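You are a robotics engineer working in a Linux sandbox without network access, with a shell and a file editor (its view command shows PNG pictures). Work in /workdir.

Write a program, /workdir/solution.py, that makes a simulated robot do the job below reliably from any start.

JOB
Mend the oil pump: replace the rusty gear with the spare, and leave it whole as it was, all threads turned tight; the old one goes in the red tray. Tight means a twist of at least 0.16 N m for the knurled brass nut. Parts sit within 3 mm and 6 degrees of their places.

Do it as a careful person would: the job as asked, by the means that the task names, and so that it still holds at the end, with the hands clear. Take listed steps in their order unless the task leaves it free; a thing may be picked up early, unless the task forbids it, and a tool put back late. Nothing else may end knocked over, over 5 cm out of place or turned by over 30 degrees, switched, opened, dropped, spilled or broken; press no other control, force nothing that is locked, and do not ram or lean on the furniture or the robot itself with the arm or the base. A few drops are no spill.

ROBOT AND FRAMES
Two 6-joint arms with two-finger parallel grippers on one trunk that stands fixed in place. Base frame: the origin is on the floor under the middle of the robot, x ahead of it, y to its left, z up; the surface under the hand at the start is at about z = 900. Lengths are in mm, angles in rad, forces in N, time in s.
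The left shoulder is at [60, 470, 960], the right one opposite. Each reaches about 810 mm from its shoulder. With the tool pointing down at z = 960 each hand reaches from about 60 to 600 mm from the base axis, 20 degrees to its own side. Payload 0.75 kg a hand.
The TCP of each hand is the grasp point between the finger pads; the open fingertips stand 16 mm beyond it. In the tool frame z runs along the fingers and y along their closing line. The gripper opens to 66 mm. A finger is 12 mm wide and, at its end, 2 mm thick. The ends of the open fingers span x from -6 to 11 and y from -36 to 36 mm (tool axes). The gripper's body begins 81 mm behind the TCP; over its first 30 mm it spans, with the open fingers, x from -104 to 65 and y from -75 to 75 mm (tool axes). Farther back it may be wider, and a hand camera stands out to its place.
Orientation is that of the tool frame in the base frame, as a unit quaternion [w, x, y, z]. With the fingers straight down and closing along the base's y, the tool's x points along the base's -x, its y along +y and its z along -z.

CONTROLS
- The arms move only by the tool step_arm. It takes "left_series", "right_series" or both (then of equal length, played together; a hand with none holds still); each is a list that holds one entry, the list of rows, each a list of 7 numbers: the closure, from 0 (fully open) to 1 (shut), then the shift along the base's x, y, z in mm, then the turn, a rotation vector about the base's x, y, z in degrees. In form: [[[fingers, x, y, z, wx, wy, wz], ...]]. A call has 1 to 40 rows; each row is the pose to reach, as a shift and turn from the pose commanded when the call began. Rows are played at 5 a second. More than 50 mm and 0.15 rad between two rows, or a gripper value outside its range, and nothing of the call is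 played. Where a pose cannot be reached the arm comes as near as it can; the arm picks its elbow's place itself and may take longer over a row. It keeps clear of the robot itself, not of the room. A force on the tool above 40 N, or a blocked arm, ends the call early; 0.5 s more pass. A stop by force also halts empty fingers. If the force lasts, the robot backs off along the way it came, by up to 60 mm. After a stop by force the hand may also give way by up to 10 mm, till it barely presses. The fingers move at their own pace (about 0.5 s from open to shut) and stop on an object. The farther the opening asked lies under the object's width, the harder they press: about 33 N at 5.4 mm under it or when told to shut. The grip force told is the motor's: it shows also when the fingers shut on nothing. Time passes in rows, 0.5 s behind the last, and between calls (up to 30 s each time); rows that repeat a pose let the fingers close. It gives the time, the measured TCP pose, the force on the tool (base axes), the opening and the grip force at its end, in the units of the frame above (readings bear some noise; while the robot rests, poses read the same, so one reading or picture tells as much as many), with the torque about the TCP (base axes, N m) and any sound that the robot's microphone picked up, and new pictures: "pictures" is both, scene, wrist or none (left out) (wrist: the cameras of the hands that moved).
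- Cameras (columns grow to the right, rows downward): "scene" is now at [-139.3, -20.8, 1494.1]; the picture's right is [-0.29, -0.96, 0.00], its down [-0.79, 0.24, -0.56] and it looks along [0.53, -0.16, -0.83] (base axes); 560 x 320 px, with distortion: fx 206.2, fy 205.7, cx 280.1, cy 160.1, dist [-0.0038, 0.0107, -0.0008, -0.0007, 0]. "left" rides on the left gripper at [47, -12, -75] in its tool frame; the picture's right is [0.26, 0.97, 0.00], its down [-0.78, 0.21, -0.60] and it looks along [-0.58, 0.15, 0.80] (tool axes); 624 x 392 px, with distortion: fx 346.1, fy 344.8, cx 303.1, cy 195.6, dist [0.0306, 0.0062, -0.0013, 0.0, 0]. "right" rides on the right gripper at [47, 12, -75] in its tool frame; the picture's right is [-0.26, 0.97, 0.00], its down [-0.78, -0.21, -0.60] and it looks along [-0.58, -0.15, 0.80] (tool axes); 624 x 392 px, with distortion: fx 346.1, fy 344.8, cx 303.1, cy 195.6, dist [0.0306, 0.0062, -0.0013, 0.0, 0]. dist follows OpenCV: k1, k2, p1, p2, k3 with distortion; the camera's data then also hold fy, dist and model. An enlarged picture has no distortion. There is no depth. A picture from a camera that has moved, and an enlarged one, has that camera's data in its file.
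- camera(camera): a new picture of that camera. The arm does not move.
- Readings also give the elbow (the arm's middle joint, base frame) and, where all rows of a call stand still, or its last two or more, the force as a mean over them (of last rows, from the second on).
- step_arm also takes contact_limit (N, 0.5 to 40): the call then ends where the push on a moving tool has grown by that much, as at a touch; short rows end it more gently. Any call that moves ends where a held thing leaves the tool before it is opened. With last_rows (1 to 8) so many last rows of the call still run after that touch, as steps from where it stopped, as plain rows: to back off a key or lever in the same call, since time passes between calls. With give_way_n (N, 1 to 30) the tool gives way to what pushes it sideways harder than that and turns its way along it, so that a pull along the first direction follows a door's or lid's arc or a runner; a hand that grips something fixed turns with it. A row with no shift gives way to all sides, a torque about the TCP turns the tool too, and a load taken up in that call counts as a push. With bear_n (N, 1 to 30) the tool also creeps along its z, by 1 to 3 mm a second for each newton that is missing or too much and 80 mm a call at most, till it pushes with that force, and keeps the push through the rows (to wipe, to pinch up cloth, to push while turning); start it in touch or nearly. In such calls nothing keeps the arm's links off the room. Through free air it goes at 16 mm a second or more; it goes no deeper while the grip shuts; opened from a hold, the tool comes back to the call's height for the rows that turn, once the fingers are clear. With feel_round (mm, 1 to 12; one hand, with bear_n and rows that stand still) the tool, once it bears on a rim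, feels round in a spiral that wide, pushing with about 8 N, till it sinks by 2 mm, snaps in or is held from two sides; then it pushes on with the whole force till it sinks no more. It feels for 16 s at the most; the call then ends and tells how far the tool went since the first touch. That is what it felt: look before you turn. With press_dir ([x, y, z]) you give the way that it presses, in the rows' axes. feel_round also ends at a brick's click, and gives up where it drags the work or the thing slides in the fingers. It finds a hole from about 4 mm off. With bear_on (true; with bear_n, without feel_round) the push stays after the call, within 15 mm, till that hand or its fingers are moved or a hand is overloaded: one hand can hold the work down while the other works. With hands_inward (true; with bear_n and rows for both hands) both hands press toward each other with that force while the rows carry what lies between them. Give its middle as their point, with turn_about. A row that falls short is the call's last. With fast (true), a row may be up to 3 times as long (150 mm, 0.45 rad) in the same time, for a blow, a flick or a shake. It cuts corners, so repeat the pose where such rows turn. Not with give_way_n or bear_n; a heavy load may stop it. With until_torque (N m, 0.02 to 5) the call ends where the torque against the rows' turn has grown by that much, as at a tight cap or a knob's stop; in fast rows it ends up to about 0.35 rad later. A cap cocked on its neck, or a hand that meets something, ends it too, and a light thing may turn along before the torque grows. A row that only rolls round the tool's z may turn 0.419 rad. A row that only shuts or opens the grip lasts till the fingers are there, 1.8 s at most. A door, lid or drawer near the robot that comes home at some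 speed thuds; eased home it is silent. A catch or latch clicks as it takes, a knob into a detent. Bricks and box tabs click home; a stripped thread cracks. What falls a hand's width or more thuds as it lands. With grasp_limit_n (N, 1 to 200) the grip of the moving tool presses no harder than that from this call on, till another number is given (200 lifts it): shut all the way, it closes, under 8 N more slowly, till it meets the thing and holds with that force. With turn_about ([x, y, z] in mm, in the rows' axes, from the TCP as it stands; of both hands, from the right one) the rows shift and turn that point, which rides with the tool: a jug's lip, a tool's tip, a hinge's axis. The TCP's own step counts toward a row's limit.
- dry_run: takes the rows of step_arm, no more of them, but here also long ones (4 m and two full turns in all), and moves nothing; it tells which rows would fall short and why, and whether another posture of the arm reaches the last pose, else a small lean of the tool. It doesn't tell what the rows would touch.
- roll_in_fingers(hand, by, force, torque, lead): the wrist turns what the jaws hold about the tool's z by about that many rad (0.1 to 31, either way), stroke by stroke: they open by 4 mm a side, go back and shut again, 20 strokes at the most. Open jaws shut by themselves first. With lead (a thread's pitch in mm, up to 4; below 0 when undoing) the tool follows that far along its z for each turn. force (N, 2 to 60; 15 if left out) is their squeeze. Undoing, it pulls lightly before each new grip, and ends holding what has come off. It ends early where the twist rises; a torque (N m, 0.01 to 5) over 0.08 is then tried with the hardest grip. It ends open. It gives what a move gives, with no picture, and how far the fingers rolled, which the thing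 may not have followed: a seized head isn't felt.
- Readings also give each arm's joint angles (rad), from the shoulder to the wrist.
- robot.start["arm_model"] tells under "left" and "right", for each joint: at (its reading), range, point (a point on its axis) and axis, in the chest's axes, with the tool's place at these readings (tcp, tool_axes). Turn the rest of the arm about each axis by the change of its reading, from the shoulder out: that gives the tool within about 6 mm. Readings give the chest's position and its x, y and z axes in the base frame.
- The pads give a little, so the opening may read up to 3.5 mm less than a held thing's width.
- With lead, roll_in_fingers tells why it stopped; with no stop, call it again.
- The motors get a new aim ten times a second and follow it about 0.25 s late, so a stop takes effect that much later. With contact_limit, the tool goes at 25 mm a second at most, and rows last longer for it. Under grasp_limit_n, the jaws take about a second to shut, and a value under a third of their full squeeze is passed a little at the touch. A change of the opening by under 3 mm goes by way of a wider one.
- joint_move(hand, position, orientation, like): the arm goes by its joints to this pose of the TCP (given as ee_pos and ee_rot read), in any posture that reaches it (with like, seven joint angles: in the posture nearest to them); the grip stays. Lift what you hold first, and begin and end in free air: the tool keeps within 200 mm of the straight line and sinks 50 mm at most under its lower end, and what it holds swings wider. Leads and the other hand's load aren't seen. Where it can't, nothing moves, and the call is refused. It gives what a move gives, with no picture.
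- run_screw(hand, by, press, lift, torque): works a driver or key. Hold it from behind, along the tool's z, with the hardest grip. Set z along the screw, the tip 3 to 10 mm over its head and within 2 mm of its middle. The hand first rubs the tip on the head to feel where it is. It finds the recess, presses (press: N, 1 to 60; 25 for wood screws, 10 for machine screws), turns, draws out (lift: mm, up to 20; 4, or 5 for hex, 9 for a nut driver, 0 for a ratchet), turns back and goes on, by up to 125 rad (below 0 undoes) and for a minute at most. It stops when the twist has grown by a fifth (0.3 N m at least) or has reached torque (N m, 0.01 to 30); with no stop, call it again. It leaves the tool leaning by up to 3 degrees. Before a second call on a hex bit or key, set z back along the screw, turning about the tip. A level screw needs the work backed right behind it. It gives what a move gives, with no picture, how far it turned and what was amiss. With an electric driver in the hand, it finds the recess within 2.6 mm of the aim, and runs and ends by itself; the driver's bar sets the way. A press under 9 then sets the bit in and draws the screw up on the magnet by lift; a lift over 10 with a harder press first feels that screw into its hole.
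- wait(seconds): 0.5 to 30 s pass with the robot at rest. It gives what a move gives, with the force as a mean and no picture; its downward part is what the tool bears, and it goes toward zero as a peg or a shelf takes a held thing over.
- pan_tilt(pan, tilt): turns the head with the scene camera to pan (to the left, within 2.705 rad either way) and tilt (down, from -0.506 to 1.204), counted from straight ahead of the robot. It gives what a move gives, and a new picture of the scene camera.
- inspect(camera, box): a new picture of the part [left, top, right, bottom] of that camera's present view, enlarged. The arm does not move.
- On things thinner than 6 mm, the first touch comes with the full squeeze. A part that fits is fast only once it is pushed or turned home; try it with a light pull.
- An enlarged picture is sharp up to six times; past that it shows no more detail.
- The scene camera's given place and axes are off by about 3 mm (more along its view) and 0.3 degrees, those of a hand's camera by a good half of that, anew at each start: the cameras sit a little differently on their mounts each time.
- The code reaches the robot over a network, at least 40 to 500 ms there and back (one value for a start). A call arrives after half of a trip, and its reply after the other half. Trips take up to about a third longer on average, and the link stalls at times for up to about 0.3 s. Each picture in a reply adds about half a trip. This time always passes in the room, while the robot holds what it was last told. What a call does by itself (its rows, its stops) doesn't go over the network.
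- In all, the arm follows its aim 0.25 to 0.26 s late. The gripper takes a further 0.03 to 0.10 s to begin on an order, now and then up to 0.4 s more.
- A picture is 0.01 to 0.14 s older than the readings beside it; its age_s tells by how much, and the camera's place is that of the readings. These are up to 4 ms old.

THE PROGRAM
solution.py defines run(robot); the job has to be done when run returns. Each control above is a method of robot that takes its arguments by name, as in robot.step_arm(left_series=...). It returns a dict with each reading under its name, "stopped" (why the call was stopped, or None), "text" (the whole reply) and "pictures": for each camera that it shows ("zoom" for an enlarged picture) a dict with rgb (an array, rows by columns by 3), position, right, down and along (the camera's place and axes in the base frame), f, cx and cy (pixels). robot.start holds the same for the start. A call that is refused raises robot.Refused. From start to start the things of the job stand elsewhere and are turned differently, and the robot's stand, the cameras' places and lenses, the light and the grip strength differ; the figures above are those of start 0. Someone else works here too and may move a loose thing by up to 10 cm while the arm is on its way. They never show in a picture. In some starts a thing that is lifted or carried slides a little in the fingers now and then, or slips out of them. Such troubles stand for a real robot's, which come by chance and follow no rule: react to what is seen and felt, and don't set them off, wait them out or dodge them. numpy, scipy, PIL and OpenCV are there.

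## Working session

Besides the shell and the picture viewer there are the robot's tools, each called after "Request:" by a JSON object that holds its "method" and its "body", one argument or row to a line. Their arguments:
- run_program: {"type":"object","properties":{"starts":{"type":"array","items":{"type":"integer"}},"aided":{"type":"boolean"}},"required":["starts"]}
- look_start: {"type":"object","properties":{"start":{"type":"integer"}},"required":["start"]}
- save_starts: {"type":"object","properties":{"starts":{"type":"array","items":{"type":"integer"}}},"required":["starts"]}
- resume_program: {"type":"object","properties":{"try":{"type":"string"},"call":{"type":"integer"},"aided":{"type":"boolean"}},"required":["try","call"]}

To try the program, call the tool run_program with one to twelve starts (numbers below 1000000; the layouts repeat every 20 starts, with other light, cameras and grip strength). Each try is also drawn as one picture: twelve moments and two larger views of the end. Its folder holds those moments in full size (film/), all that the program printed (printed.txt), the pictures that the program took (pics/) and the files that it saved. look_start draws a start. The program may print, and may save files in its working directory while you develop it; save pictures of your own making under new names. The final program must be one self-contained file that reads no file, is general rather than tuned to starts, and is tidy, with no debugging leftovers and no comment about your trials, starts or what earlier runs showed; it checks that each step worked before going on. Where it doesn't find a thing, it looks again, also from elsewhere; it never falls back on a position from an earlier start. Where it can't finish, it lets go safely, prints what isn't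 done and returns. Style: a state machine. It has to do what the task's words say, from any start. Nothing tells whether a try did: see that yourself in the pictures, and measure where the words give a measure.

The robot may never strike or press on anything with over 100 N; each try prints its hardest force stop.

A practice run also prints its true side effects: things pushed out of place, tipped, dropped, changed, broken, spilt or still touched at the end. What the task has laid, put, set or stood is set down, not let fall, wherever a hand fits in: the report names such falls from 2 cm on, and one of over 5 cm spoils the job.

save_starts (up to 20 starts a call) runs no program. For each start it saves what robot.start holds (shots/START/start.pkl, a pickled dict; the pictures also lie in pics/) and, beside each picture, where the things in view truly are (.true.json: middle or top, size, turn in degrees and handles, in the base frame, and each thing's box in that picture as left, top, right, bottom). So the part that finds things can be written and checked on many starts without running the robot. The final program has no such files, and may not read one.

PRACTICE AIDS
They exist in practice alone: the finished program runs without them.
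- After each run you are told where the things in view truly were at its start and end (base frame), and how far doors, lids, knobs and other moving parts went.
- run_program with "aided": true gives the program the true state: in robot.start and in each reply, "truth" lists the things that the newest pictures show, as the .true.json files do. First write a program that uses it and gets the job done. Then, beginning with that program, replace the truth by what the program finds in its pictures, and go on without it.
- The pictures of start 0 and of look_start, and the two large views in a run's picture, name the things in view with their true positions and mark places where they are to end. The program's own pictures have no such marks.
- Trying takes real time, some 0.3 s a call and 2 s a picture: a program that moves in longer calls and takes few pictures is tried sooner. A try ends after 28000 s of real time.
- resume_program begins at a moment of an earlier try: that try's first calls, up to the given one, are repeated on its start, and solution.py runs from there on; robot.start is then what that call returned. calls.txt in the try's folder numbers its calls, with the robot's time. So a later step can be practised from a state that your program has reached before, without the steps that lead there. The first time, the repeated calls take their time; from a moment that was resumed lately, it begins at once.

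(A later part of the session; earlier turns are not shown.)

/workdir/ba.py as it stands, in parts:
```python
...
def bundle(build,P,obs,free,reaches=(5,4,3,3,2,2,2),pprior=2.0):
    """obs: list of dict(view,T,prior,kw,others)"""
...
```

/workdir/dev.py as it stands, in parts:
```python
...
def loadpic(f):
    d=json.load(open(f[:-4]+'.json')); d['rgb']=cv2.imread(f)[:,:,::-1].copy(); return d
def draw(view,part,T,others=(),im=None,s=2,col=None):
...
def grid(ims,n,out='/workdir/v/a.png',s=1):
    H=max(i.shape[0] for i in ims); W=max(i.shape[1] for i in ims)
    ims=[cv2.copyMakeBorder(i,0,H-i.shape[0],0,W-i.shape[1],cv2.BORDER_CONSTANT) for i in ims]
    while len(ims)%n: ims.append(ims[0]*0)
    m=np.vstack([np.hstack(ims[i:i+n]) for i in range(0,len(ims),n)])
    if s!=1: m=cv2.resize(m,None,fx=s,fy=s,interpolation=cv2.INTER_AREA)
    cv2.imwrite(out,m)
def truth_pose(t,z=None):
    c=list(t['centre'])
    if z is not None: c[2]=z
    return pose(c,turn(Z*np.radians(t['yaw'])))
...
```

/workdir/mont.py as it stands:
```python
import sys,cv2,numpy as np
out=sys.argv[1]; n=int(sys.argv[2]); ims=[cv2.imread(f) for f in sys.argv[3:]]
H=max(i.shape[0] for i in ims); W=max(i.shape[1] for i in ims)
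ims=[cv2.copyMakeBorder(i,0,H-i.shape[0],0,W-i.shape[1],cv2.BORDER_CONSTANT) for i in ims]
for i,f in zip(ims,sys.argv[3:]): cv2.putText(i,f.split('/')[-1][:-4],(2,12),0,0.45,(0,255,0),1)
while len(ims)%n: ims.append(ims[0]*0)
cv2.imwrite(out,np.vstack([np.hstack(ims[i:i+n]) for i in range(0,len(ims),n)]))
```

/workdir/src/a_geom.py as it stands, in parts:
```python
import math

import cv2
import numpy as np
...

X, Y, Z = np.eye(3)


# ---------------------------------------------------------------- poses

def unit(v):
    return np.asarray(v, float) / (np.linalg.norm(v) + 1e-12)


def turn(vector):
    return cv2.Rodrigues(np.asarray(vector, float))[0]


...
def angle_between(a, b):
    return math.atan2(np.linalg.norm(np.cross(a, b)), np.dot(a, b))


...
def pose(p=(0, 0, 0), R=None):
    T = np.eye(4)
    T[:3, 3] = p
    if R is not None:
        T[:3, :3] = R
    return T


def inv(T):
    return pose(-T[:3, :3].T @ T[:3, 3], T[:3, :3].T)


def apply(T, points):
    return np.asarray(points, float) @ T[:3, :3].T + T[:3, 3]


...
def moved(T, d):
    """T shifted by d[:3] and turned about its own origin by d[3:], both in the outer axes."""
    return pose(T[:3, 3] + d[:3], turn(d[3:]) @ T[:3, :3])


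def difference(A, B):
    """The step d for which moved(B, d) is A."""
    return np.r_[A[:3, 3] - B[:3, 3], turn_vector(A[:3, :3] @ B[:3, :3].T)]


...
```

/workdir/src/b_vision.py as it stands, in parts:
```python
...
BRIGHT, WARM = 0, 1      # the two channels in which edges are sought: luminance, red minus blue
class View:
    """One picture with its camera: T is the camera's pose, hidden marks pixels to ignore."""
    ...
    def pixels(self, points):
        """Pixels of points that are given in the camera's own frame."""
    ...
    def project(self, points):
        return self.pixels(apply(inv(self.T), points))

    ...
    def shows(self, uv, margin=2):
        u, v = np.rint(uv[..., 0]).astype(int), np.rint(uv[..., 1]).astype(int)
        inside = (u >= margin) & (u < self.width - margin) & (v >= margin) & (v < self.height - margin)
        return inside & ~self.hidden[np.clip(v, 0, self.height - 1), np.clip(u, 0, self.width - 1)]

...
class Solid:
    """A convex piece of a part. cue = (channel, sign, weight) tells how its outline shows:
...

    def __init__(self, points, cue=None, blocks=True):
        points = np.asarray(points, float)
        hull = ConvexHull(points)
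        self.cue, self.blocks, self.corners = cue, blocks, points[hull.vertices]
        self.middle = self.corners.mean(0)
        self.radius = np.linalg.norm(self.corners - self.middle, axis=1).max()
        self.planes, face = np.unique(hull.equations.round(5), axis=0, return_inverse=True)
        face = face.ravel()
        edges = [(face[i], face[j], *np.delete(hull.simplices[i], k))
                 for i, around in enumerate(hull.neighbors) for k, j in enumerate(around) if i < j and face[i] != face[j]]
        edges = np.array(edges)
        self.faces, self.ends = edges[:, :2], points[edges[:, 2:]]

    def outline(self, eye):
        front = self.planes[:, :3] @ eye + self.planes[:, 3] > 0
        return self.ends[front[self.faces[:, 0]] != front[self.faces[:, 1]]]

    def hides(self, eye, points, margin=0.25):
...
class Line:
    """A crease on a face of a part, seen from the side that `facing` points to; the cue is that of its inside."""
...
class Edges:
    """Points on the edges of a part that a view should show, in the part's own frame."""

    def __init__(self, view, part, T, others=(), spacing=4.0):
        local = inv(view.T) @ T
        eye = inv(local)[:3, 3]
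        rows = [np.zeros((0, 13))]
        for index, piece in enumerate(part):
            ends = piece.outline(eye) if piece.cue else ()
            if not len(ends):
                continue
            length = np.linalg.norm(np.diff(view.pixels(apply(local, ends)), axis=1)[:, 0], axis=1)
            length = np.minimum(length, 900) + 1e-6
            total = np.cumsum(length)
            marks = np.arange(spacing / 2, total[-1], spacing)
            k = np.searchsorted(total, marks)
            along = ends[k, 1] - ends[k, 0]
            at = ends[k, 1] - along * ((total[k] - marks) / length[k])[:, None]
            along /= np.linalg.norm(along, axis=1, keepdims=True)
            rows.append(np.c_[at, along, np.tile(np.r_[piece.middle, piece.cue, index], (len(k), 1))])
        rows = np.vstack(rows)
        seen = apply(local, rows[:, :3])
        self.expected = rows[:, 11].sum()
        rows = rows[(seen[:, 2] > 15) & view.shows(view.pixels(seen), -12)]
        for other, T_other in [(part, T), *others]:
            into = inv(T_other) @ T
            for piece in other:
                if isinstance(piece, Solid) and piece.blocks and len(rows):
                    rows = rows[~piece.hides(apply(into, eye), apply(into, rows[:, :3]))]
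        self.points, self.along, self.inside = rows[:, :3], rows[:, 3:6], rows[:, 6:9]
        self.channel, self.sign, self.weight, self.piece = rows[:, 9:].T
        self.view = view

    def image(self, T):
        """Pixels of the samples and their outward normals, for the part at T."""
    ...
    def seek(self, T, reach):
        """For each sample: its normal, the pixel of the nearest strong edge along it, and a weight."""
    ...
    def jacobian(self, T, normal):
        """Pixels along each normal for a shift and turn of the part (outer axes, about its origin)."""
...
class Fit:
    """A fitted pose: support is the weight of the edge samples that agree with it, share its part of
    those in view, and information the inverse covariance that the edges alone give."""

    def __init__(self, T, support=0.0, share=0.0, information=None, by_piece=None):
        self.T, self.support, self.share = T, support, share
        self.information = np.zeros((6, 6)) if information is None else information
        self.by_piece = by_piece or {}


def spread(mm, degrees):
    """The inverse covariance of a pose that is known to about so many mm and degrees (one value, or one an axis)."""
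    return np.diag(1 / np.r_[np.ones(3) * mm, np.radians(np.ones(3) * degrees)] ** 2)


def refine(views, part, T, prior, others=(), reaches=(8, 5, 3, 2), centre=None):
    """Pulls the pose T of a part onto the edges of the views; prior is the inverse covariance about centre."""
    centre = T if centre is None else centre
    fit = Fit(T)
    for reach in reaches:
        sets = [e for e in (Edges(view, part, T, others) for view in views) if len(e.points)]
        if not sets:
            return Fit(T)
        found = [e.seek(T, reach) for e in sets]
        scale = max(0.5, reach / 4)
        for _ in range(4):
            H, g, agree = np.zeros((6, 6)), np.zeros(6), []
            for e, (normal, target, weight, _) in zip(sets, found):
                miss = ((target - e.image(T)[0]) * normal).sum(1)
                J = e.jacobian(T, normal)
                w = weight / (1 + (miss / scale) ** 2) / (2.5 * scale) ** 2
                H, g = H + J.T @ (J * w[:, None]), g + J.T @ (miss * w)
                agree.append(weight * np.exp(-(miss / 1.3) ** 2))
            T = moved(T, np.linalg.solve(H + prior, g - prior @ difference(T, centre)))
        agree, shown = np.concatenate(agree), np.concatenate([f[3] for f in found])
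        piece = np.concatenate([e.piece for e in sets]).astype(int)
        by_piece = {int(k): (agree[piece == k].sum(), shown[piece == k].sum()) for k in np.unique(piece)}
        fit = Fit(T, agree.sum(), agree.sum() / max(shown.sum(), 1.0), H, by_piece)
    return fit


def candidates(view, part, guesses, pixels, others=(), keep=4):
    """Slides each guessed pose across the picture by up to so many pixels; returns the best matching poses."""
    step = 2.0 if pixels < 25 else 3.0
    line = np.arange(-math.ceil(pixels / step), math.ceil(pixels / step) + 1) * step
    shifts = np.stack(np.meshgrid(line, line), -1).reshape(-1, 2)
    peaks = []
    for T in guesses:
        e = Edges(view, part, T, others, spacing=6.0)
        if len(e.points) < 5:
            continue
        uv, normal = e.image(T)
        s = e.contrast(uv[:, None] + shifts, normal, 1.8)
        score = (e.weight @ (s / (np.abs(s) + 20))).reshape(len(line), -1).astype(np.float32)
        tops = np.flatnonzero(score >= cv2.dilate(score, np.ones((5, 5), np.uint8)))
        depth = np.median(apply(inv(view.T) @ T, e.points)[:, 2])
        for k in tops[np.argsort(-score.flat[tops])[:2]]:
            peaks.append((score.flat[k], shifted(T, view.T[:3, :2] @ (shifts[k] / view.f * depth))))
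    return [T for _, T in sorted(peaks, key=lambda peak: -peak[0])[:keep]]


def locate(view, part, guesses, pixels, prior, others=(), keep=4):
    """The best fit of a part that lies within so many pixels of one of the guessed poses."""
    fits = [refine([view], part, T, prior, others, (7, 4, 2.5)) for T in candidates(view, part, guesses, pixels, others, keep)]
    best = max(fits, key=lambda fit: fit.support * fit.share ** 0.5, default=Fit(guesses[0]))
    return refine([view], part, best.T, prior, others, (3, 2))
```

View /workdir/v/a.png

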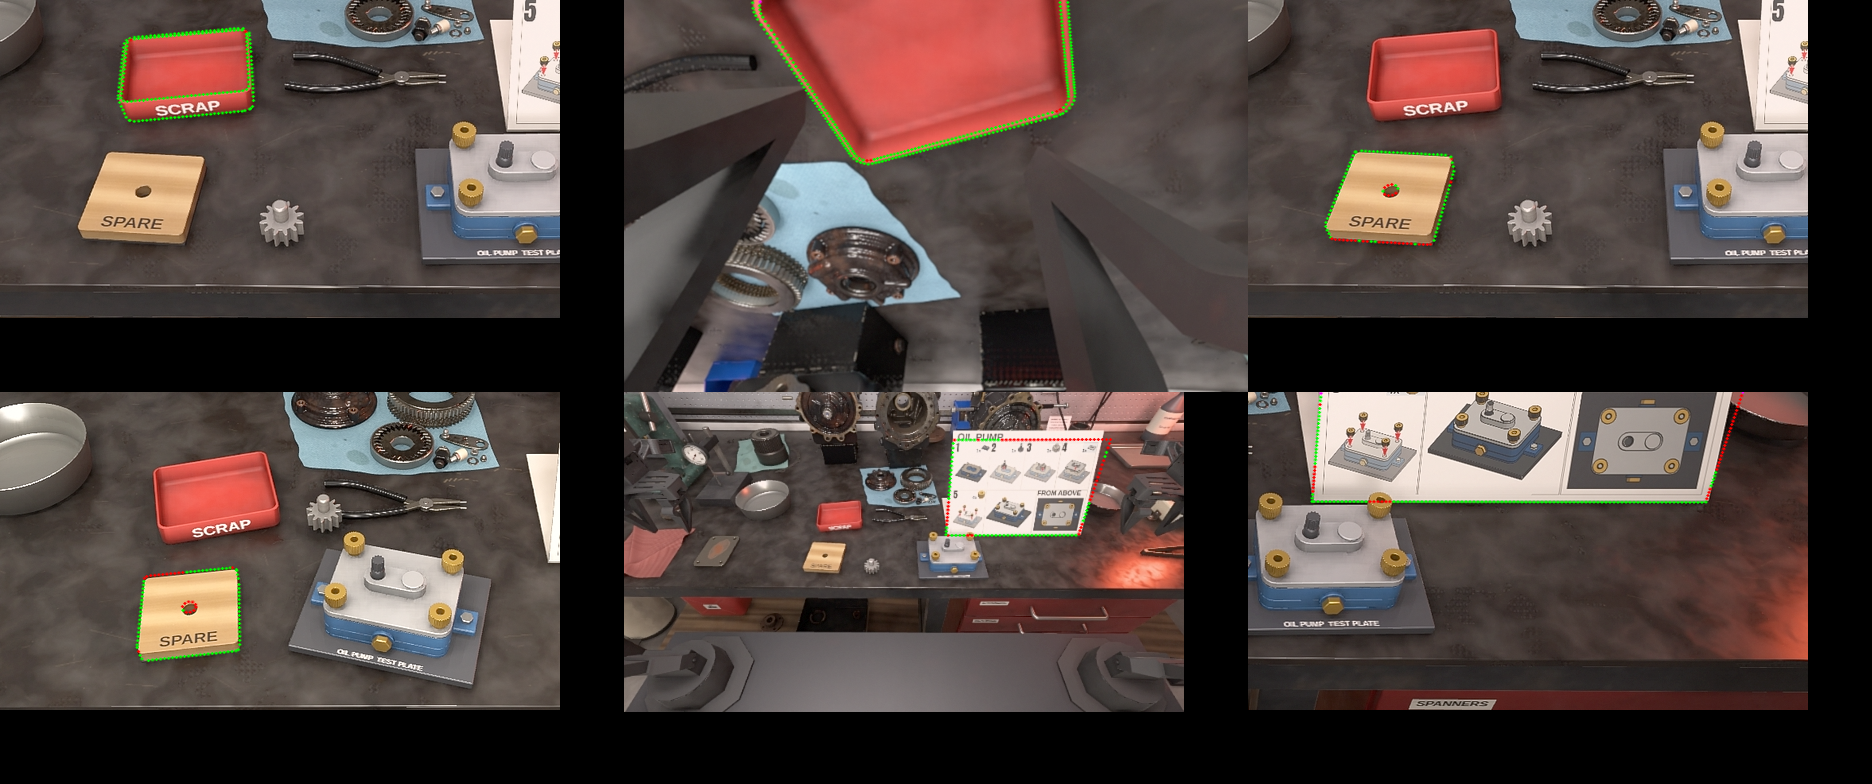

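```bash
cd /workdir && cat > t2.py <<'E'
from ba import *
TR=pickle.load(open('truth.pkl','rb'))
def leaf(P):
    return [Line([[-P['w'],-P['d'],0],[P['w'],-P['d'],0],[P['w'],P['b'],P['h']],[-P['w'],P['b'],P['h']]],(BRIGHT,1,1),facing=[0,-1,.36])]
print([ (s,TR[s]['leaflet']['size'],TR[s]['leaflet']['foot_top_z']) for s in TR if 'leaflet' in TR[s]][:3])
P0=dict(w=210,d=97,h=265,b=36); obs=[]
for run in ('011_start4','011_start2','011_start9','011_start11','011_start13','012_start1','012_start19'):
    s=int(run.split('start')[1]); T=truth_pose(TR[s]['leaflet'],900); fs=sorted(glob.glob(f'runs/{run}/pics/*.png'))
    for f in fs[3:5]+fs[6:7]:
        v=View(loadpic(f)); fit=locate(v,leaf(P0),[T],12,spread([6,6,1],[.3,.3,3])); print(f,round(fit.support),round(fit.share,2),difference(fit.T,T)[:3])
        obs.append(dict(view=v,T=fit.T,centre=T,prior=spread([6,6,2],[.3,.3,3])))
P=bundle(leaf,P0,obs,list(P0),reaches=(4,3,2,2,2),pprior=10)
grid([draw(o['view'],leaf(P),o['T'],s=1) for o in obs[:2]+obs[3:5]],2)
def feats(rgb):
    rgb=rgb.astype(np.float32); t=rgb.sum(-1)+30
    return np.stack([(rgb[...,0]-rgb[...,1])/t,(rgb[...,1]-rgb[...,2])/t,np.log(t)],-1)
for run in sorted(glob.glob('runs/011_*')):
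    s=int(run.split('start')[1]); v=View(loadpic(run+'/pics/003_scene.png')); F=feats(v.rgb); t=TR[s]
    g=np.stack(np.meshgrid(np.arange(330,600,10),np.arange(-400,400,10),[900]),-1).reshape(-1,3); u=v.project(g).astype(int); med=np.median(F[u[:,1],u[:,0]],0)
    def at(p): u=np.rint(v.project(np.array(p,float))).astype(int); return (F[u[1],u[0]]-med).round(2)
    Pp=truth_pose(t['oil pump body'],900)
    print(s,med.round(2),'nut',at(apply(Pp,[52,-42,966-900])),'cov',at(apply(Pp,[0,30,53])),'blue',at(apply(Pp,[30,-49,28])),'spare',at(t['spare']['centre']),'tray',at(t['red tray']['centre']),'block',at(np.add(t['spare part block']['centre'],[20,20,9])) if 'spare part block' in t else '')
E
python3 t2.py
```

```text
[(1, [420.0, 193.0, 265.0], [900.0, 1165.0]), (2, [420.0, 193.0, 265.0], [900.0, 1165.0]), (4, [420.0, 193.0, 265.0], [900.0, 1165.0])]
runs/011_start4/pics/003_scene.png 81 0.65 [ 3.32 -3.23  5.41]
runs/011_start4/pics/004_zoom.png 80 0.86 [-1.74 -4.89  2.21]
runs/011_start4/pics/006_zoom.png 131 0.83 [ 0.41 -7.   -0.06]
runs/011_start2/pics/003_scene.png 75 0.72 [-0.53  5.25  5.52]
runs/011_start9/pics/003_scene.png 62 0.67 [5.13 7.23 6.35]
runs/011_start11/pics/003_scene.png 66 0.66 [4.5  8.9  5.72]
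runs/011_start13/pics/003_scene.png 77 0.79 [-3.12  6.4   0.25]
runs/012_start1/pics/003_scene.png 61 0.52 [-5.88  3.34  0.47]
runs/012_start1/pics/004_zoom.png 62 0.8 [-3.05  0.6  -2.47]
runs/012_start1/pics/006_zoom.png 110 0.84 [-2.94 -3.45 -2.83]
runs/012_start19/pics/003_scene.png 60 0.63 [1.52 6.35 5.74]
runs/012_start19/pics/004_zoom.png 78 0.82 [4.54 2.34 3.25]
runs/012_start19/pics/006_zoom.png 102 0.78 [3.94 1.12 3.5 ]
4 share 0.694 step 12.13
3 share 0.846 step 3.73
2 share 0.873 step 1.0
2 share 0.876 step 0.31
2 share 0.876 step 0.1
w=211.46(0.25) d=98.88(0.90) h=262.82(0.54) b=53.20(1.33)
0 [0.01 0.02 5.49] nut [0.05 0.13 0.75] cov [-0.02 -0.02  0.35] blue [-0.13 -0.15  0.35] spare [-0.02 -0.    0.61] tray [0.37 0.01 0.53] block [0.05 0.09 0.88]
1 [0.02 0.01 5.57] nut [0.06 0.15 0.7 ] cov [-0.02 -0.02  1.01] blue [-0.14 -0.14  0.4 ] spare [0.01 0.   0.67] tray [0.35 0.01 0.54] block [-0.    0.07  0.99]
11 [0.03 0.02 5.42] nut [0.05 0.13 0.37] cov [-0.02 -0.02  1.  ] blue [-0.15 -0.15  0.35] spare [-0.02 -0.    0.74] tray [0.36 0.   0.54] block [0.06 0.1  0.85]
12 [0.03 0.02 5.28] nut [0.07 0.15 0.57] cov [-0.02 -0.02  0.89] blue [-0.14 -0.14  0.37] spare [-0.01  0.    0.51] tray [0.37 0.01 0.58] block [0.04 0.08 1.04]
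13 [0.04 0.03 5.59] nut [0.08 0.18 0.48] cov [-0.02 -0.01  1.02] blue [-0.14 -0.14  0.2 ] spare [-0.01 -0.    0.51] tray [0.38 0.01 0.45] block [-0.01  0.08  0.93]
14 [0.05 0.04 5.23] nut [0.04 0.12 0.85] cov [-0.02 -0.02  1.06] blue [-0.16 -0.14  0.46] spare [-0.01  0.    0.46] tray [ 0.38 -0.    0.61] block 
19 [0.03 0.02 5.36] nut [0.05 0.11 0.53] cov [-0.02 -0.02  0.98] blue [-0.13 -0.13  0.31] spare [-0.02 -0.01  1.18] tray [0.37 0.01 0.57] block [0.06 0.1  0.87]
2 [0.03 0.02 5.54] nut [0.07 0.18 0.44] cov [-0.02 -0.02  0.93] blue [-0.14 -0.15  0.36] spare [-0.01  0.    0.61] tray [0.36 0.   0.54] block [0.02 0.08 0.96]
4 [0.05 0.02 5.37] nut [0.08 0.17 0.52] cov [-0.02 -0.01  0.47] blue [-0.15 -0.14  0.33] spare [-0.02  0.    0.6 ] tray [0.38 0.01 0.54] block [0.06 0.09 0.87]
5 [0.04 0.03 5.49] nut [0.07 0.16 0.51] cov [-0.03 -0.01  0.95] blue [-0.13 -0.12  0.56] spare [-0.01  0.    0.48] tray [0.37 0.01 0.53] block [0.05 0.09 0.84]
8 [0.04 0.02 5.33] nut [0.06 0.15 0.46] cov [-0.03 -0.02  1.01] blue [-0.14 -0.15  0.4 ] spare [-0.02 -0.01  0.77] tray [0.36 0.01 0.56] block 
9 [0.03 0.03 5.37] nut [0.08 0.17 0.25] cov [-0.03 -0.02  1.01] blue [-0.15 -0.15  0.3 ] spare [-0.02 -0.01  0.87] tray [0.37 0.   0.56] block [0.06 0.1  0.84]
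```

View /workdir/v/a.png

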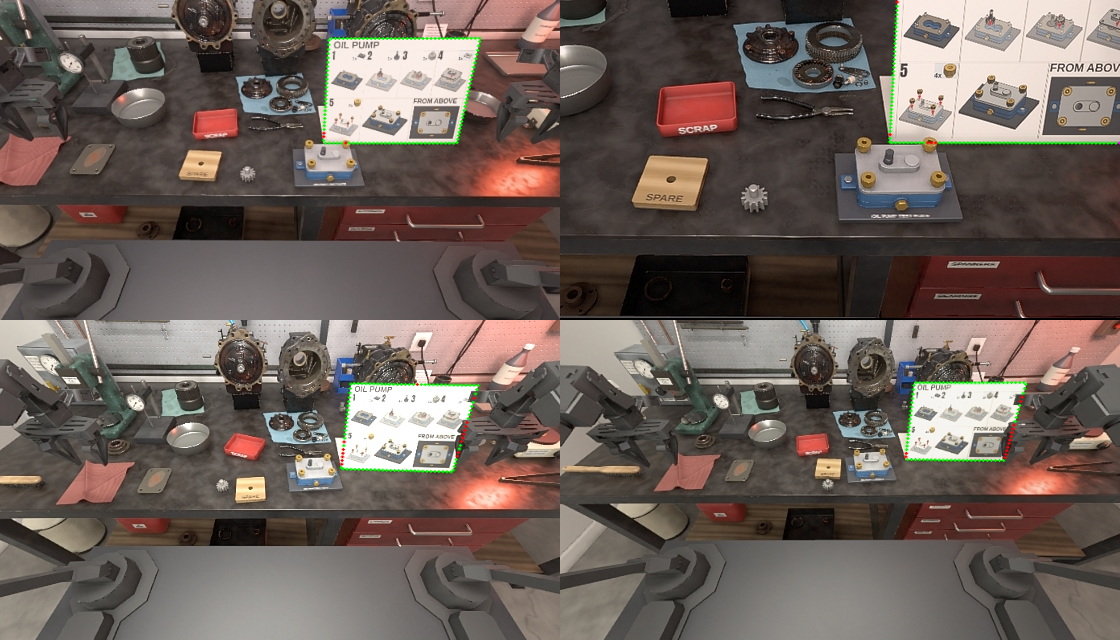

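```bash
cd /workdir && python3 mont.py v/b.png 3 runs/010_start3/pics/{262_right,271_right,273_right,287_zoom,290_right,292_right}.png
```

```text
(no output)
```

View /workdir/v/b.png

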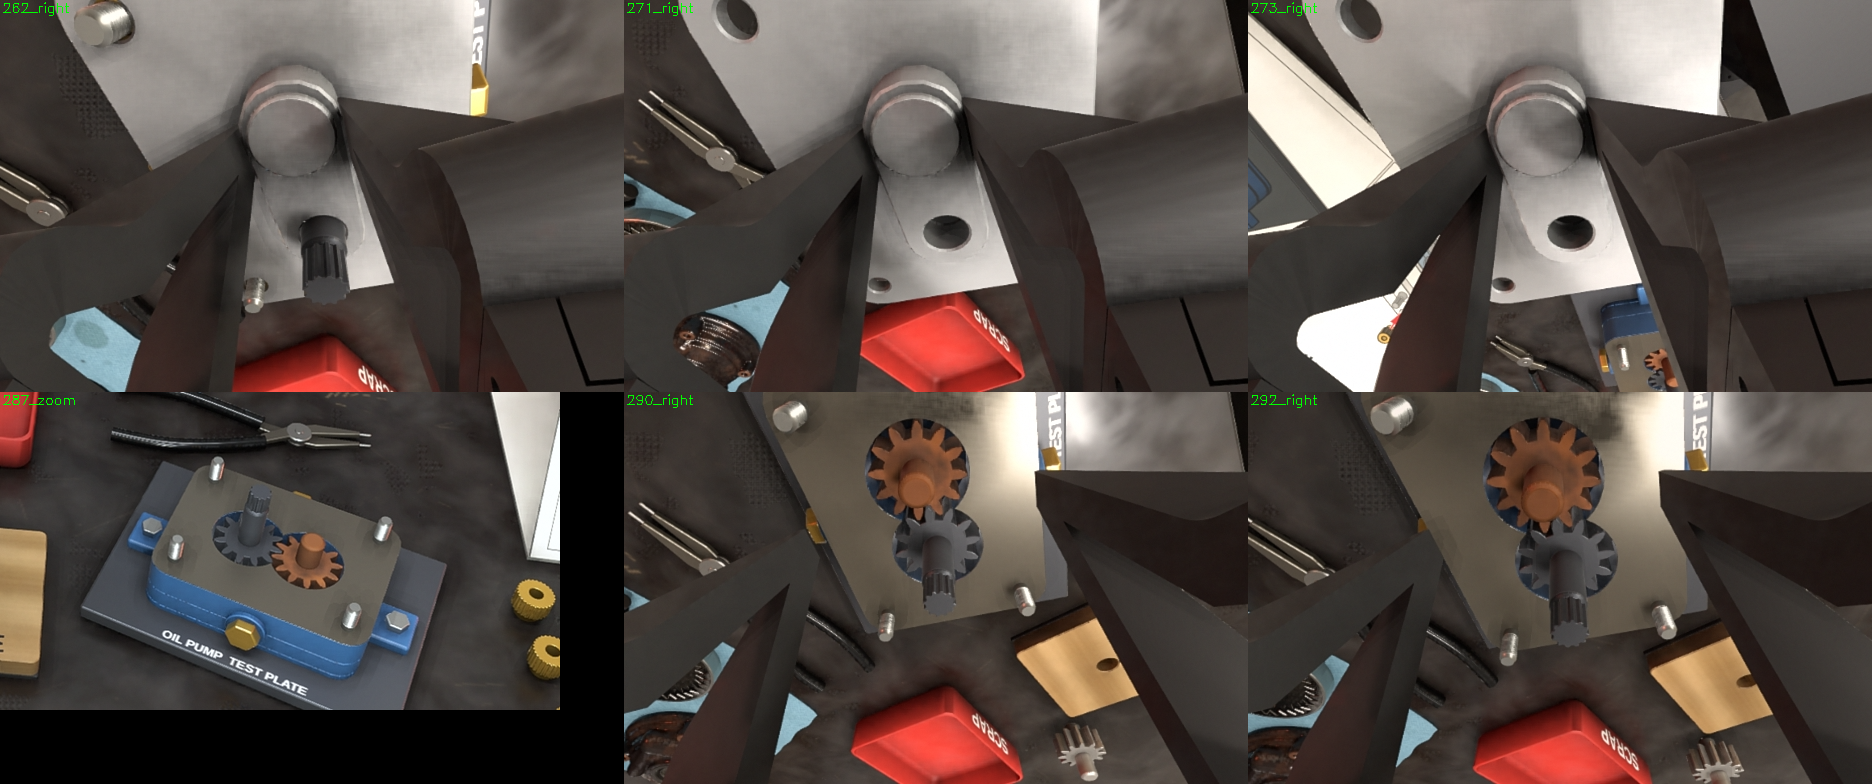

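```bash
cd /workdir && cp -r src src_old && python3 - <<'E'
s=open('src/a_geom.py').read()
s=s.replace("import math\n\nimport cv2","import copy\nimport itertools\nimport math\nfrom enum import Enum, auto\n\nimport cv2")
s=s.replace("X, Y, Z = np.eye(3)\n","""X, Y, Z = np.eye(3)
DEG = math.pi / 180
BENCH = 900.0            # the bench top; the hand cameras tie each arm's readings to it


class Setback(Exception):
    \"\"\"A step did not work out. The job goes on from what is found afterwards.\"\"\"
""")
s+='''

def spun(T, angle):
    """T turned about its own z."""
    return T @ pose(R=turn(Z * angle))


def tilt_of(T):
    return angle_between(T[:3, 2], Z)


def flat(v):
    return float(np.linalg.norm(np.asarray(v)[:2]))
'''
s=s.replace("\n\n\n\ndef spun","\n\n\ndef spun")
open('src/a_geom.py','w').write(s)
s=open('src/b_vision.py').read()
s=s.replace('''    def outline(self, eye):
        front =''','''    def at(self, T):
        other = copy.copy(self)
        other.corners, other.middle, other.ends = (apply(T, p) for p in (self.corners, self.middle, self.ends))
        normals = self.planes[:, :3] @ T[:3, :3].T
        other.planes = np.c_[normals, self.planes[:, 3] - normals @ T[:3, 3]]
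        return other

    def gap(self, other):
        """The distance to another solid, or somewhat less."""
        coarse = np.linalg.norm(self.middle - other.middle) - self.radius - other.radius
        if coarse > 15:
            return coarse
        return max((b.corners @ a.planes[:, :3].T + a.planes[:, 3]).min(0).max() for a, b in ((self, other), (other, self)))

    def outline(self, eye):
        front =''')
s=s.replace('''    def outline(self, eye):
        return self.ends if (eye - self.middle) @ self.facing > 0 else self.ends[:0]
''','''    def at(self, T):
        other = copy.copy(self)
        other.ends, other.middle, other.facing = apply(T, self.ends), apply(T, self.middle), T[:3, :3] @ self.facing
        return other

    def outline(self, eye):
        return self.ends if (eye - self.middle) @ self.facing > 0 else self.ends[:0]


def placed(shape, T):
    return [piece.at(T) for piece in shape]
''')
s=s.replace("def __init__(self, points, cue=None, blocks=True):","def __init__(self, points, cue=None):").replace("self.cue, self.blocks, self.corners = cue, blocks, points[hull.vertices]","self.cue, self.corners = cue, points[hull.vertices]")
s=s.replace('''        for other, T_other in [(part, T), *others]:
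            into = inv(T_other) @ T
            for piece in other:
                if isinstance(piece, Solid) and piece.blocks and len(rows):
                    rows = rows[~piece.hides(apply(into, eye), apply(into, rows[:, :3]))]
''','''        for solid in part:
            if isinstance(solid, Solid) and len(rows):
                rows = rows[~solid.hides(eye, rows[:, :3])]
        for solid in others:
            if len(rows):
                rows = rows[~solid.hides(view.T[:3, 3], apply(T, rows[:, :3]))]
''')
s=s.replace('''"""Points on the edges of a part that a view should show, in the part's own frame."""''','''"""Points on the edges of a part that a view should show, in the part's own frame.
    Others are solids, in the outer frame, that may stand in the way."""''')
s=s.replace("        self.expected = rows[:, 11].sum()\n","")
s=s.replace("rows = [np.zeros((0, 13))]\n        for index, piece in enumerate(part):","rows = [np.zeros((0, 12))]\n        for piece in part:").replace("np.r_[piece.middle, piece.cue, index]","np.r_[piece.middle, piece.cue]").replace("self.channel, self.sign, self.weight, self.piece = rows[:, 9:].T","self.channel, self.sign, self.weight = rows[:, 9:].T")
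s=s.replace('''    """A fitted pose: support is the weight of the edge samples that agree with it, share its part of
    those in view, and information the inverse covariance that the edges alone give."""

    def __init__(self, T, support=0.0, share=0.0, information=None, by_piece=None):
        self.T, self.support, self.share = T, support, share
        self.information = np.zeros((6, 6)) if information is None else information
        self.by_piece = by_piece or {}
''','''    """A fitted pose: support is the weight of the edge samples that agree with it, share its part of those in view."""

    def __init__(self, T, support=0.0, share=0.0):
        self.T, self.support, self.share = T, support, share
        self.merit = support * math.sqrt(share)

    def holds(self, support, share):
        return self.support >= support and self.share >= share
''')
s=s.replace('''        piece = np.concatenate([e.piece for e in sets]).astype(int)
        by_piece = {int(k): (agree[piece == k].sum(), shown[piece == k].sum()) for k in np.unique(piece)}
        fit = Fit(T, agree.sum(), agree.sum() / max(shown.sum(), 1.0), H, by_piece)
''','''        fit = Fit(T, agree.sum(), agree.sum() / max(shown.sum(), 1.0))
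''')
i=s.index("def refine(")
s=s[:i]+'''def refine(view, part, T, prior, others=(), reaches=(7, 4, 2.5), centre=None):
    """Pulls the pose T of a part onto the edges of a view; prior is the inverse covariance about centre."""
    centre = T if centre is None else centre
    for reach in reaches:
        edges = Edges(view, part, T, others)
        if not len(edges.points):
            return Fit(T)
        normal, target, weight, shown = edges.seek(T, reach)
        scale = max(0.5, reach / 4)
        for _ in range(4):
            miss = ((target - edges.image(T)[0]) * normal).sum(1)
            J = edges.jacobian(T, normal)
            w = weight / (1 + (miss / scale) ** 2) / (2.5 * scale) ** 2
            T = moved(T, np.linalg.solve(J.T @ (J * w[:, None]) + prior, J.T @ (miss * w) - prior @ difference(T, centre)))
    support = weight @ np.exp(-(miss / 1.3) ** 2)
    return Fit(T, support, support / max(shown.sum(), 1.0))


'''+s[s.index("def candidates("):]
s=s.replace('''    fits = [refine([view], part, T, prior, others, (7, 4, 2.5)) for T in candidates(view, part, guesses, pixels, others, keep)]
    best = max(fits, key=lambda fit: fit.support * fit.share ** 0.5, default=Fit(guesses[0]))
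    return refine([view], part, best.T, prior, others, (3, 2))
''','''    fits = [refine(view, part, T, prior, others) for T in candidates(view, part, guesses, pixels, others, keep)]
    return refine(view, part, best_of(fits, guesses[0]).T, prior, others, (3, 2))


def best_of(fits, default=None):
    return max(fits, key=lambda fit: fit.merit, default=Fit(default))


class Map:
    """A view laid out on a level plane in front of the robot. Its tints are redness, yellowness and
    brightness, each counted from that of the bare bench."""

    CELL = 2.5

    def __init__(self, view, z):
        x, y = np.meshgrid(np.arange(120, 800, self.CELL), np.arange(-800, 700, self.CELL), indexing="ij")
        self.points = np.dstack([x, y, np.full(x.shape, z)])
        seen = apply(inv(view.T), self.points)
        uv = view.pixels(seen).astype(np.float32)
        self.shown = view.shows(uv) & (seen[..., 2] > 20)
        rgb = cv2.remap(cv2.GaussianBlur(view.rgb, (0, 0), 0.7), uv[..., 0], uv[..., 1], cv2.INTER_LINEAR).astype(np.float32)
        total = rgb.sum(2) + 30
        self.tints = np.dstack([(rgb[..., 0] - rgb[..., 1]) / total, (rgb[..., 1] - rgb[..., 2]) / total, np.log(total) / 5])
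        ahead = self.shown & (np.abs(x - 450) < 170) & (np.abs(y) < 500)
        if ahead.any():
            self.tints -= np.median(self.tints[ahead], 0)

    def blurred(self, values, mm):
        return cv2.GaussianBlur((values * self.shown).astype(np.float32), (0, 0), mm / self.CELL)

    def blobs(self, tint, radius, near=None):
        """Places of patches with that tint and about that size, the likeliest first."""
        like = np.exp(-((self.tints - tint) ** 2).sum(2) / (2 * 0.06 ** 2))
        score = self.blurred(like, radius / 2) - self.blurred(like, radius * 1.3)
        window = np.ones((2 * int(radius / self.CELL) + 1,) * 2, np.uint8)
        peaks = (score >= cv2.dilate(score, window)) & (score > 0.05)
        points, score = self.points[peaks], score[peaks]
        if near is not None:
            score = score * (0.2 + np.exp(-((points - near)[:, :2] ** 2).sum(1) / 150.0 ** 2))
        return points[np.argsort(-score)]

    def roughness(self):
        """How much outline there is round each cell: little on the bare bench."""
        slope = np.linalg.norm(np.gradient(self.tints, axis=(0, 1)), axis=0).max(2)
        return self.blurred(np.clip(slope - 0.008, 0, 0.02) / 0.02, 12)
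'''
open('src/b_vision.py','w').write(s)
E
cat > src/c_parts.py <<'E'


# ---------------------------------------------------------------- the parts, each in its own frame (mm)

STUDS = [(-52, -36), (52, 36), (52, -36), (-52, 36)]     # crosswise
DRIVER, IDLER = (-18, 0), (18, 0)
GEAR_SEAT = 17.0         # heights over the bench: a gear's foot in its bore,
FACE = 46.0              # the body's joint face,
COVER_TOP = 53.0         # the nuts' seat,
STUD_TOP = 64.0
SHAFT_TOP = 88.0
TEETH_FOOT = 10.5        # over a gear's foot
TOOTH = 30 * DEG
PITCH = 1.25
THREAD = 8.0             # a nut's rise from its seat to where it runs off the thread


def circle(r, z, at=(0, 0), n=24):
    a = np.arange(n) * 2 * math.pi / n
    return np.c_[at[0] + r * np.cos(a), at[1] + r * np.sin(a), np.full(n, float(z))]


def rounded(half_x, half_y, r, z, n=5):
    corners = []
    for k, (sx, sy) in enumerate(((1, 1), (-1, 1), (-1, -1), (1, -1))):
        a = (k + np.linspace(0, 1, n + 1)) * math.pi / 2
        corners.append(np.c_[sx * (half_x - r) + r * np.cos(a), sy * (half_y - r) + r * np.sin(a), np.full(n + 1, float(z))])
    return np.vstack(corners)


def cylinder(r, z0, z1, cue=None, at=(0, 0)):
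    return Solid(np.r_[circle(r, z0, at), circle(r, z1, at)], cue)


def slab(half_x, half_y, r, z0, z1, cue=None):
    return Solid(np.r_[rounded(half_x, half_y, r, z0), rounded(half_x, half_y, r, z1)], cue)


def box(xs, ys, zs, cue=None):
    return Solid(list(itertools.product(xs, ys, zs)), cue)


def teeth(channel):
    profile = np.array([[13.7, -2.25], [14.7, -2.25], [18, -1.9], [20.5, -0.7], [20.5, 0.7], [18, 1.9], [14.7, 2.25], [13.7, 2.25]])
    low, high = (np.c_[profile, np.full(len(profile), z)] for z in (TEETH_FOOT, 28.4))
    tooth = [Solid(np.r_[low[1:-1], high[1:-1]], (channel, 1, 0.5)), Line(high[1:-1], (channel, 1, 1), closed=False),
             Line(low[1:-1], (channel, 1, 1), -Z, closed=False)]
    return [piece for k in range(12) for piece in placed(tooth, spun(pose(), k * TOOTH))]


def gear_shape(channel):
    return teeth(channel) + [cylinder(14.9, TEETH_FOOT, 28.4), cylinder(6.9, 1, TEETH_FOOT, (channel, 1, 0.5)),
                             Solid(np.r_[circle(6.9, 28.4), circle(6.9, 46.2), circle(5.4, 48)], (BRIGHT, 0, 1)),
                             Line(circle(5.4, 48), (BRIGHT, 0, 0.5))]


def cover_shape():
    return [Solid(np.r_[rounded(65, 49, 13, 0.6), rounded(65, 49, 13, 6), rounded(64, 48, 12, 7)], (BRIGHT, 1, 1)),
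            slab(31.9, 13.5, 13.4, 7, 18.9), Line(rounded(31.9, 13.45, 13.35, 18.9), (BRIGHT, 1, 0.5)),
            cylinder(11.2, 18.9, 21.5, None, IDLER), Line(circle(11.2, 21.5, IDLER), (BRIGHT, 1, 1)),
            Line(circle(7.85, 18.9, DRIVER), (BRIGHT, -1, 1)), *(Line(circle(4.9, 7, at), (BRIGHT, -1, 0.5)) for at in STUDS)]


def body_shape():
    shape = [slab(94.85, 69.85, 1, 0, 10.9), Line(rounded(94.85, 69.85, 1, 10.9), (BRIGHT, 0, 0.5)),
             slab(64.75, 48.65, 12.2, 10.9, 45, (WARM, -1, 1)), cylinder(6.8, FACE, SHAFT_TOP - 1, (BRIGHT, 0, 0.4), DRIVER)]
    for s in (-1, 1):
        shape += [box((55 * s, 87.6 * s), (-13.4, 13.4), (10.9, 19.1), (WARM, -1, 1)),
                  cylinder(6.2, 19.1, 24.8, (WARM, 1, 0.4), (s * 77, 0)),
                  Solid(np.r_[circle(9.4, s * 51, (0, 28.7)), circle(9.4, s * 59.7, (0, 28.7))][:, [0, 2, 1]], (WARM, 1, 0.4))]
    return shape + [Solid(np.r_[circle(3.9, FACE, at), circle(3.9, STUD_TOP - 1.2, at), circle(2.9, STUD_TOP - 0.2, at)], (BRIGHT, 0, 1))
                    for at in STUDS]


def open_face():
    a = np.linspace(-1, 1, 30) * (math.pi - math.acos(18 / 21.6))
    return [Line(rounded(65, 49, 13, FACE), (BRIGHT, 0, 1)),
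            *(Line(np.c_[s * (18 + 21.6 * np.cos(a)), 21.6 * np.sin(a), np.full(len(a), FACE)], (BRIGHT, -1, 1),
                   closed=False, inside=(s * 18, 0, FACE)) for s in (1, -1))]


class Kind:
    """What is known of one sort of thing: its edges (shape), the room it takes (bulk), its tint, the spins
    about its axis that look different, the tilts at which it can rest, and where it is gripped (holds:
    a point on it, its width there, and the range of the fingers' lean against its axis)."""

    def __init__(self, shape, bulk, tint, radius, spins, tilts=(), holds=(), azimuths=range(0, 360, 15)):
        self.shape, self.bulk, self.tint, self.radius, self.holds = shape, bulk, np.array(tint), radius, holds
        self.spins, self.tilts, self.azimuths = (np.radians(list(a)) for a in (spins, tilts, azimuths))
        self.corners = np.vstack([solid.corners for solid in bulk])
        self.middle = (self.corners.min(0) + self.corners.max(0)) / 2

    def resting(self, point, R=np.eye(3)):
        """The pose, turned by R, in which it rests on a level surface with its middle over that point."""
        return pose([*(point - R @ self.middle)[:2], point[2] - (self.corners @ R[2]).min()], R)


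NUT_BULK = [cylinder(10.8, 6.8, 18.4, (WARM, 1, 1)), cylinder(7.3, 0, 6.8, (WARM, 1, 0.7))]
NUT = Kind(NUT_BULK + [Line(circle(4.13, 18.4), (BRIGHT, -1, 1)), Line(circle(4.13, 0), (BRIGHT, -1, 1), -Z)], NUT_BULK,
           (0.065, 0.15, 0.1), 12, [0], (90, 180), [((0, 0, 12.6), 21.6, (0, 180))])
GEAR_BULK = [cylinder(20.5, TEETH_FOOT, 28.4), cylinder(6.9, 0, 48)]
SPARE, RUSTY = (Kind(gear_shape(channel), GEAR_BULK, tint, 22, (0, 10, 20), (40, 90, 124, 180),
                     [((0, 0, 40), 13.8, (0, 75)), ((0, 0, 19.5), 41, (100, 180))])
                for channel, tint in ((BRIGHT, (-0.015, 0, 0.13)), (WARM, (0.17, 0.11, 0.08))))
COVER = Kind(cover_shape(), [slab(65, 49, 13, 0, 7), slab(32, 13.5, 13, 7, 21.5)], (-0.02, -0.02, 0.19), 52,
             range(0, 360, 15), holds=[((-4, 0, 17.5), 27, (0, 30))], azimuths=(180, 0))
BODY, OPEN_FACE = body_shape(), open_face()
DRIVER_TEETH = [piece for piece in teeth(BRIGHT) if isinstance(piece, Line)]
PUMP = Kind(BODY + placed(COVER.shape, pose(Z * FACE)) + [p for at in STUDS for p in placed(NUT.shape, pose([*at, COVER_TOP]))],
            [slab(95, 70, 1, 0, 11), slab(65, 49, 12, 11, FACE), box((-88, 88), (-14, 14), (11, 25)), box((-10, 10), (-60, 60), (19, 38)),
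             cylinder(7, FACE, SHAFT_TOP, None, DRIVER), *(cylinder(4, FACE, STUD_TOP, None, at) for at in STUDS)],
            COVER.tint, 60, range(0, 360, 12))
TRAY = Kind([Solid(np.r_[rounded(69.3, 54, 11, 0), rounded(70.6, 55.6, 11, 29.5)], (WARM, 1, 1)),
             Line(rounded(67.4, 52.4, 8, 29.5), (BRIGHT, 0, 0.3))],
            [box((-70, 70), (-55, 55), (0, 4)), *(box((s * 63, s * 71), (-56, 56), (0, 30)) for s in (1, -1)),
             *(box((-71, 71), (s * 48, s * 56), (0, 30)) for s in (1, -1))], (0.37, 0.01, 0.11), 60, range(0, 180, 12))
BLOCK = Kind([slab(50, 50, 4.5, 0, 18, (WARM, 1, 1)), Line(circle(7.2, 18), (BRIGHT, -1, 1))], [slab(50, 50, 4.5, 0, 18)],
             (0.04, 0.09, 0.18), 52, range(0, 90, 10))
LEAFLET_FACE = [[-211, -99, 0], [211, -99, 0], [211, 53, 263], [-211, 53, 263]]
LEAFLET = Kind([Line(LEAFLET_FACE, (BRIGHT, 1, 1), (0, -0.87, 0.5))], [Solid(LEAFLET_FACE + [[-211, 97, 0], [211, 97, 0]])],
               (-0.01, 0, 0.21), 170, range(-170, 0, 8))


# ---------------------------------------------------------------- the gripper, in the tool frame

def both_fingers(points, opening):
    """Points of a finger, with y counted outward from its pad, on either side."""
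    return [(np.array(points, float) + Y * opening / 2) * [1, side, 1] for side in (1, -1)]


def finger_edges(opening):
    corners = [[17.9, 5.8, -35], [8.35, 0, 16], [-1.3, -0.2, 15.3], [-19.2, 4.7, -35], [8.3, 1.8, 16], [18.6, 24.1, -35]]
    return [Line(points, (BRIGHT, 0, weight), -Z, False, (far + ridge) / 2)
            for near, tip, heel, far, back, ridge in both_fingers(corners, opening)
            for points, weight in (([tip, heel, far], 1), ([back, ridge], 1), ([tip, near], 0.5))]


FINGER = [[8.5, 0, 16], [-1.5, 0, 16], [8.5, 2, 16], [-1.5, 2, 16], [20, 5, -45], [-23, 4, -45], [21, 29, -45], [-23, 29, -45]]
FINGER_ROOT = [[32, -1.5, -47], [35, 40, -47], [-30, -1.5, -47], [-30, 40, -47], [-30, -1.5, -70], [25, -1.5, -70], [-30, 40, -70]]
FINGER_BULK = [[Solid(points) for points in both_fingers(part, 0)] for part in (FINGER, FINGER_ROOT)]
HAND_BULK = [Solid([[x, s * y, z] for x, y in ((65, 40), (35, 75), (-35, 75), (-104, 45)) for s in (1, -1) for z in (-81, -125)]),
             box((33, 62), (-27, 27), (-81, -62)), cylinder(55, -240, -125)]


def gripper_bulk(T, opening):
    return placed(HAND_BULK, T) + [solid.at(T @ pose(Y * side * opening / 2))
                                   for pair in FINGER_BULK for solid, side in zip(pair, (1, -1))]
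E
python3 - <<'E'
exec(open('/workdir/dev.py').read())
print(NUT.middle,SPARE.middle,PUMP.middle,LEAFLET.middle)
E
```

```text
  File "<stdin>", line 117
    s=s.replace('''    fits = [refine([view], part, T, prior, others, (7, 4, 2.5)) for T in candidates(view, part, guesses, pixels, others, keep)]
               ^
SyntaxError: '(' was never closed
Traceback (most recent call last):
  File "<stdin>", line 1, in <module>
  File "<string>", line 4, in <module>
  File "/workdir/src/c_parts.py", line 13, in <module>
    TOOTH = 30 * DEG
                 ^^^
NameError: name 'DEG' is not defined
```

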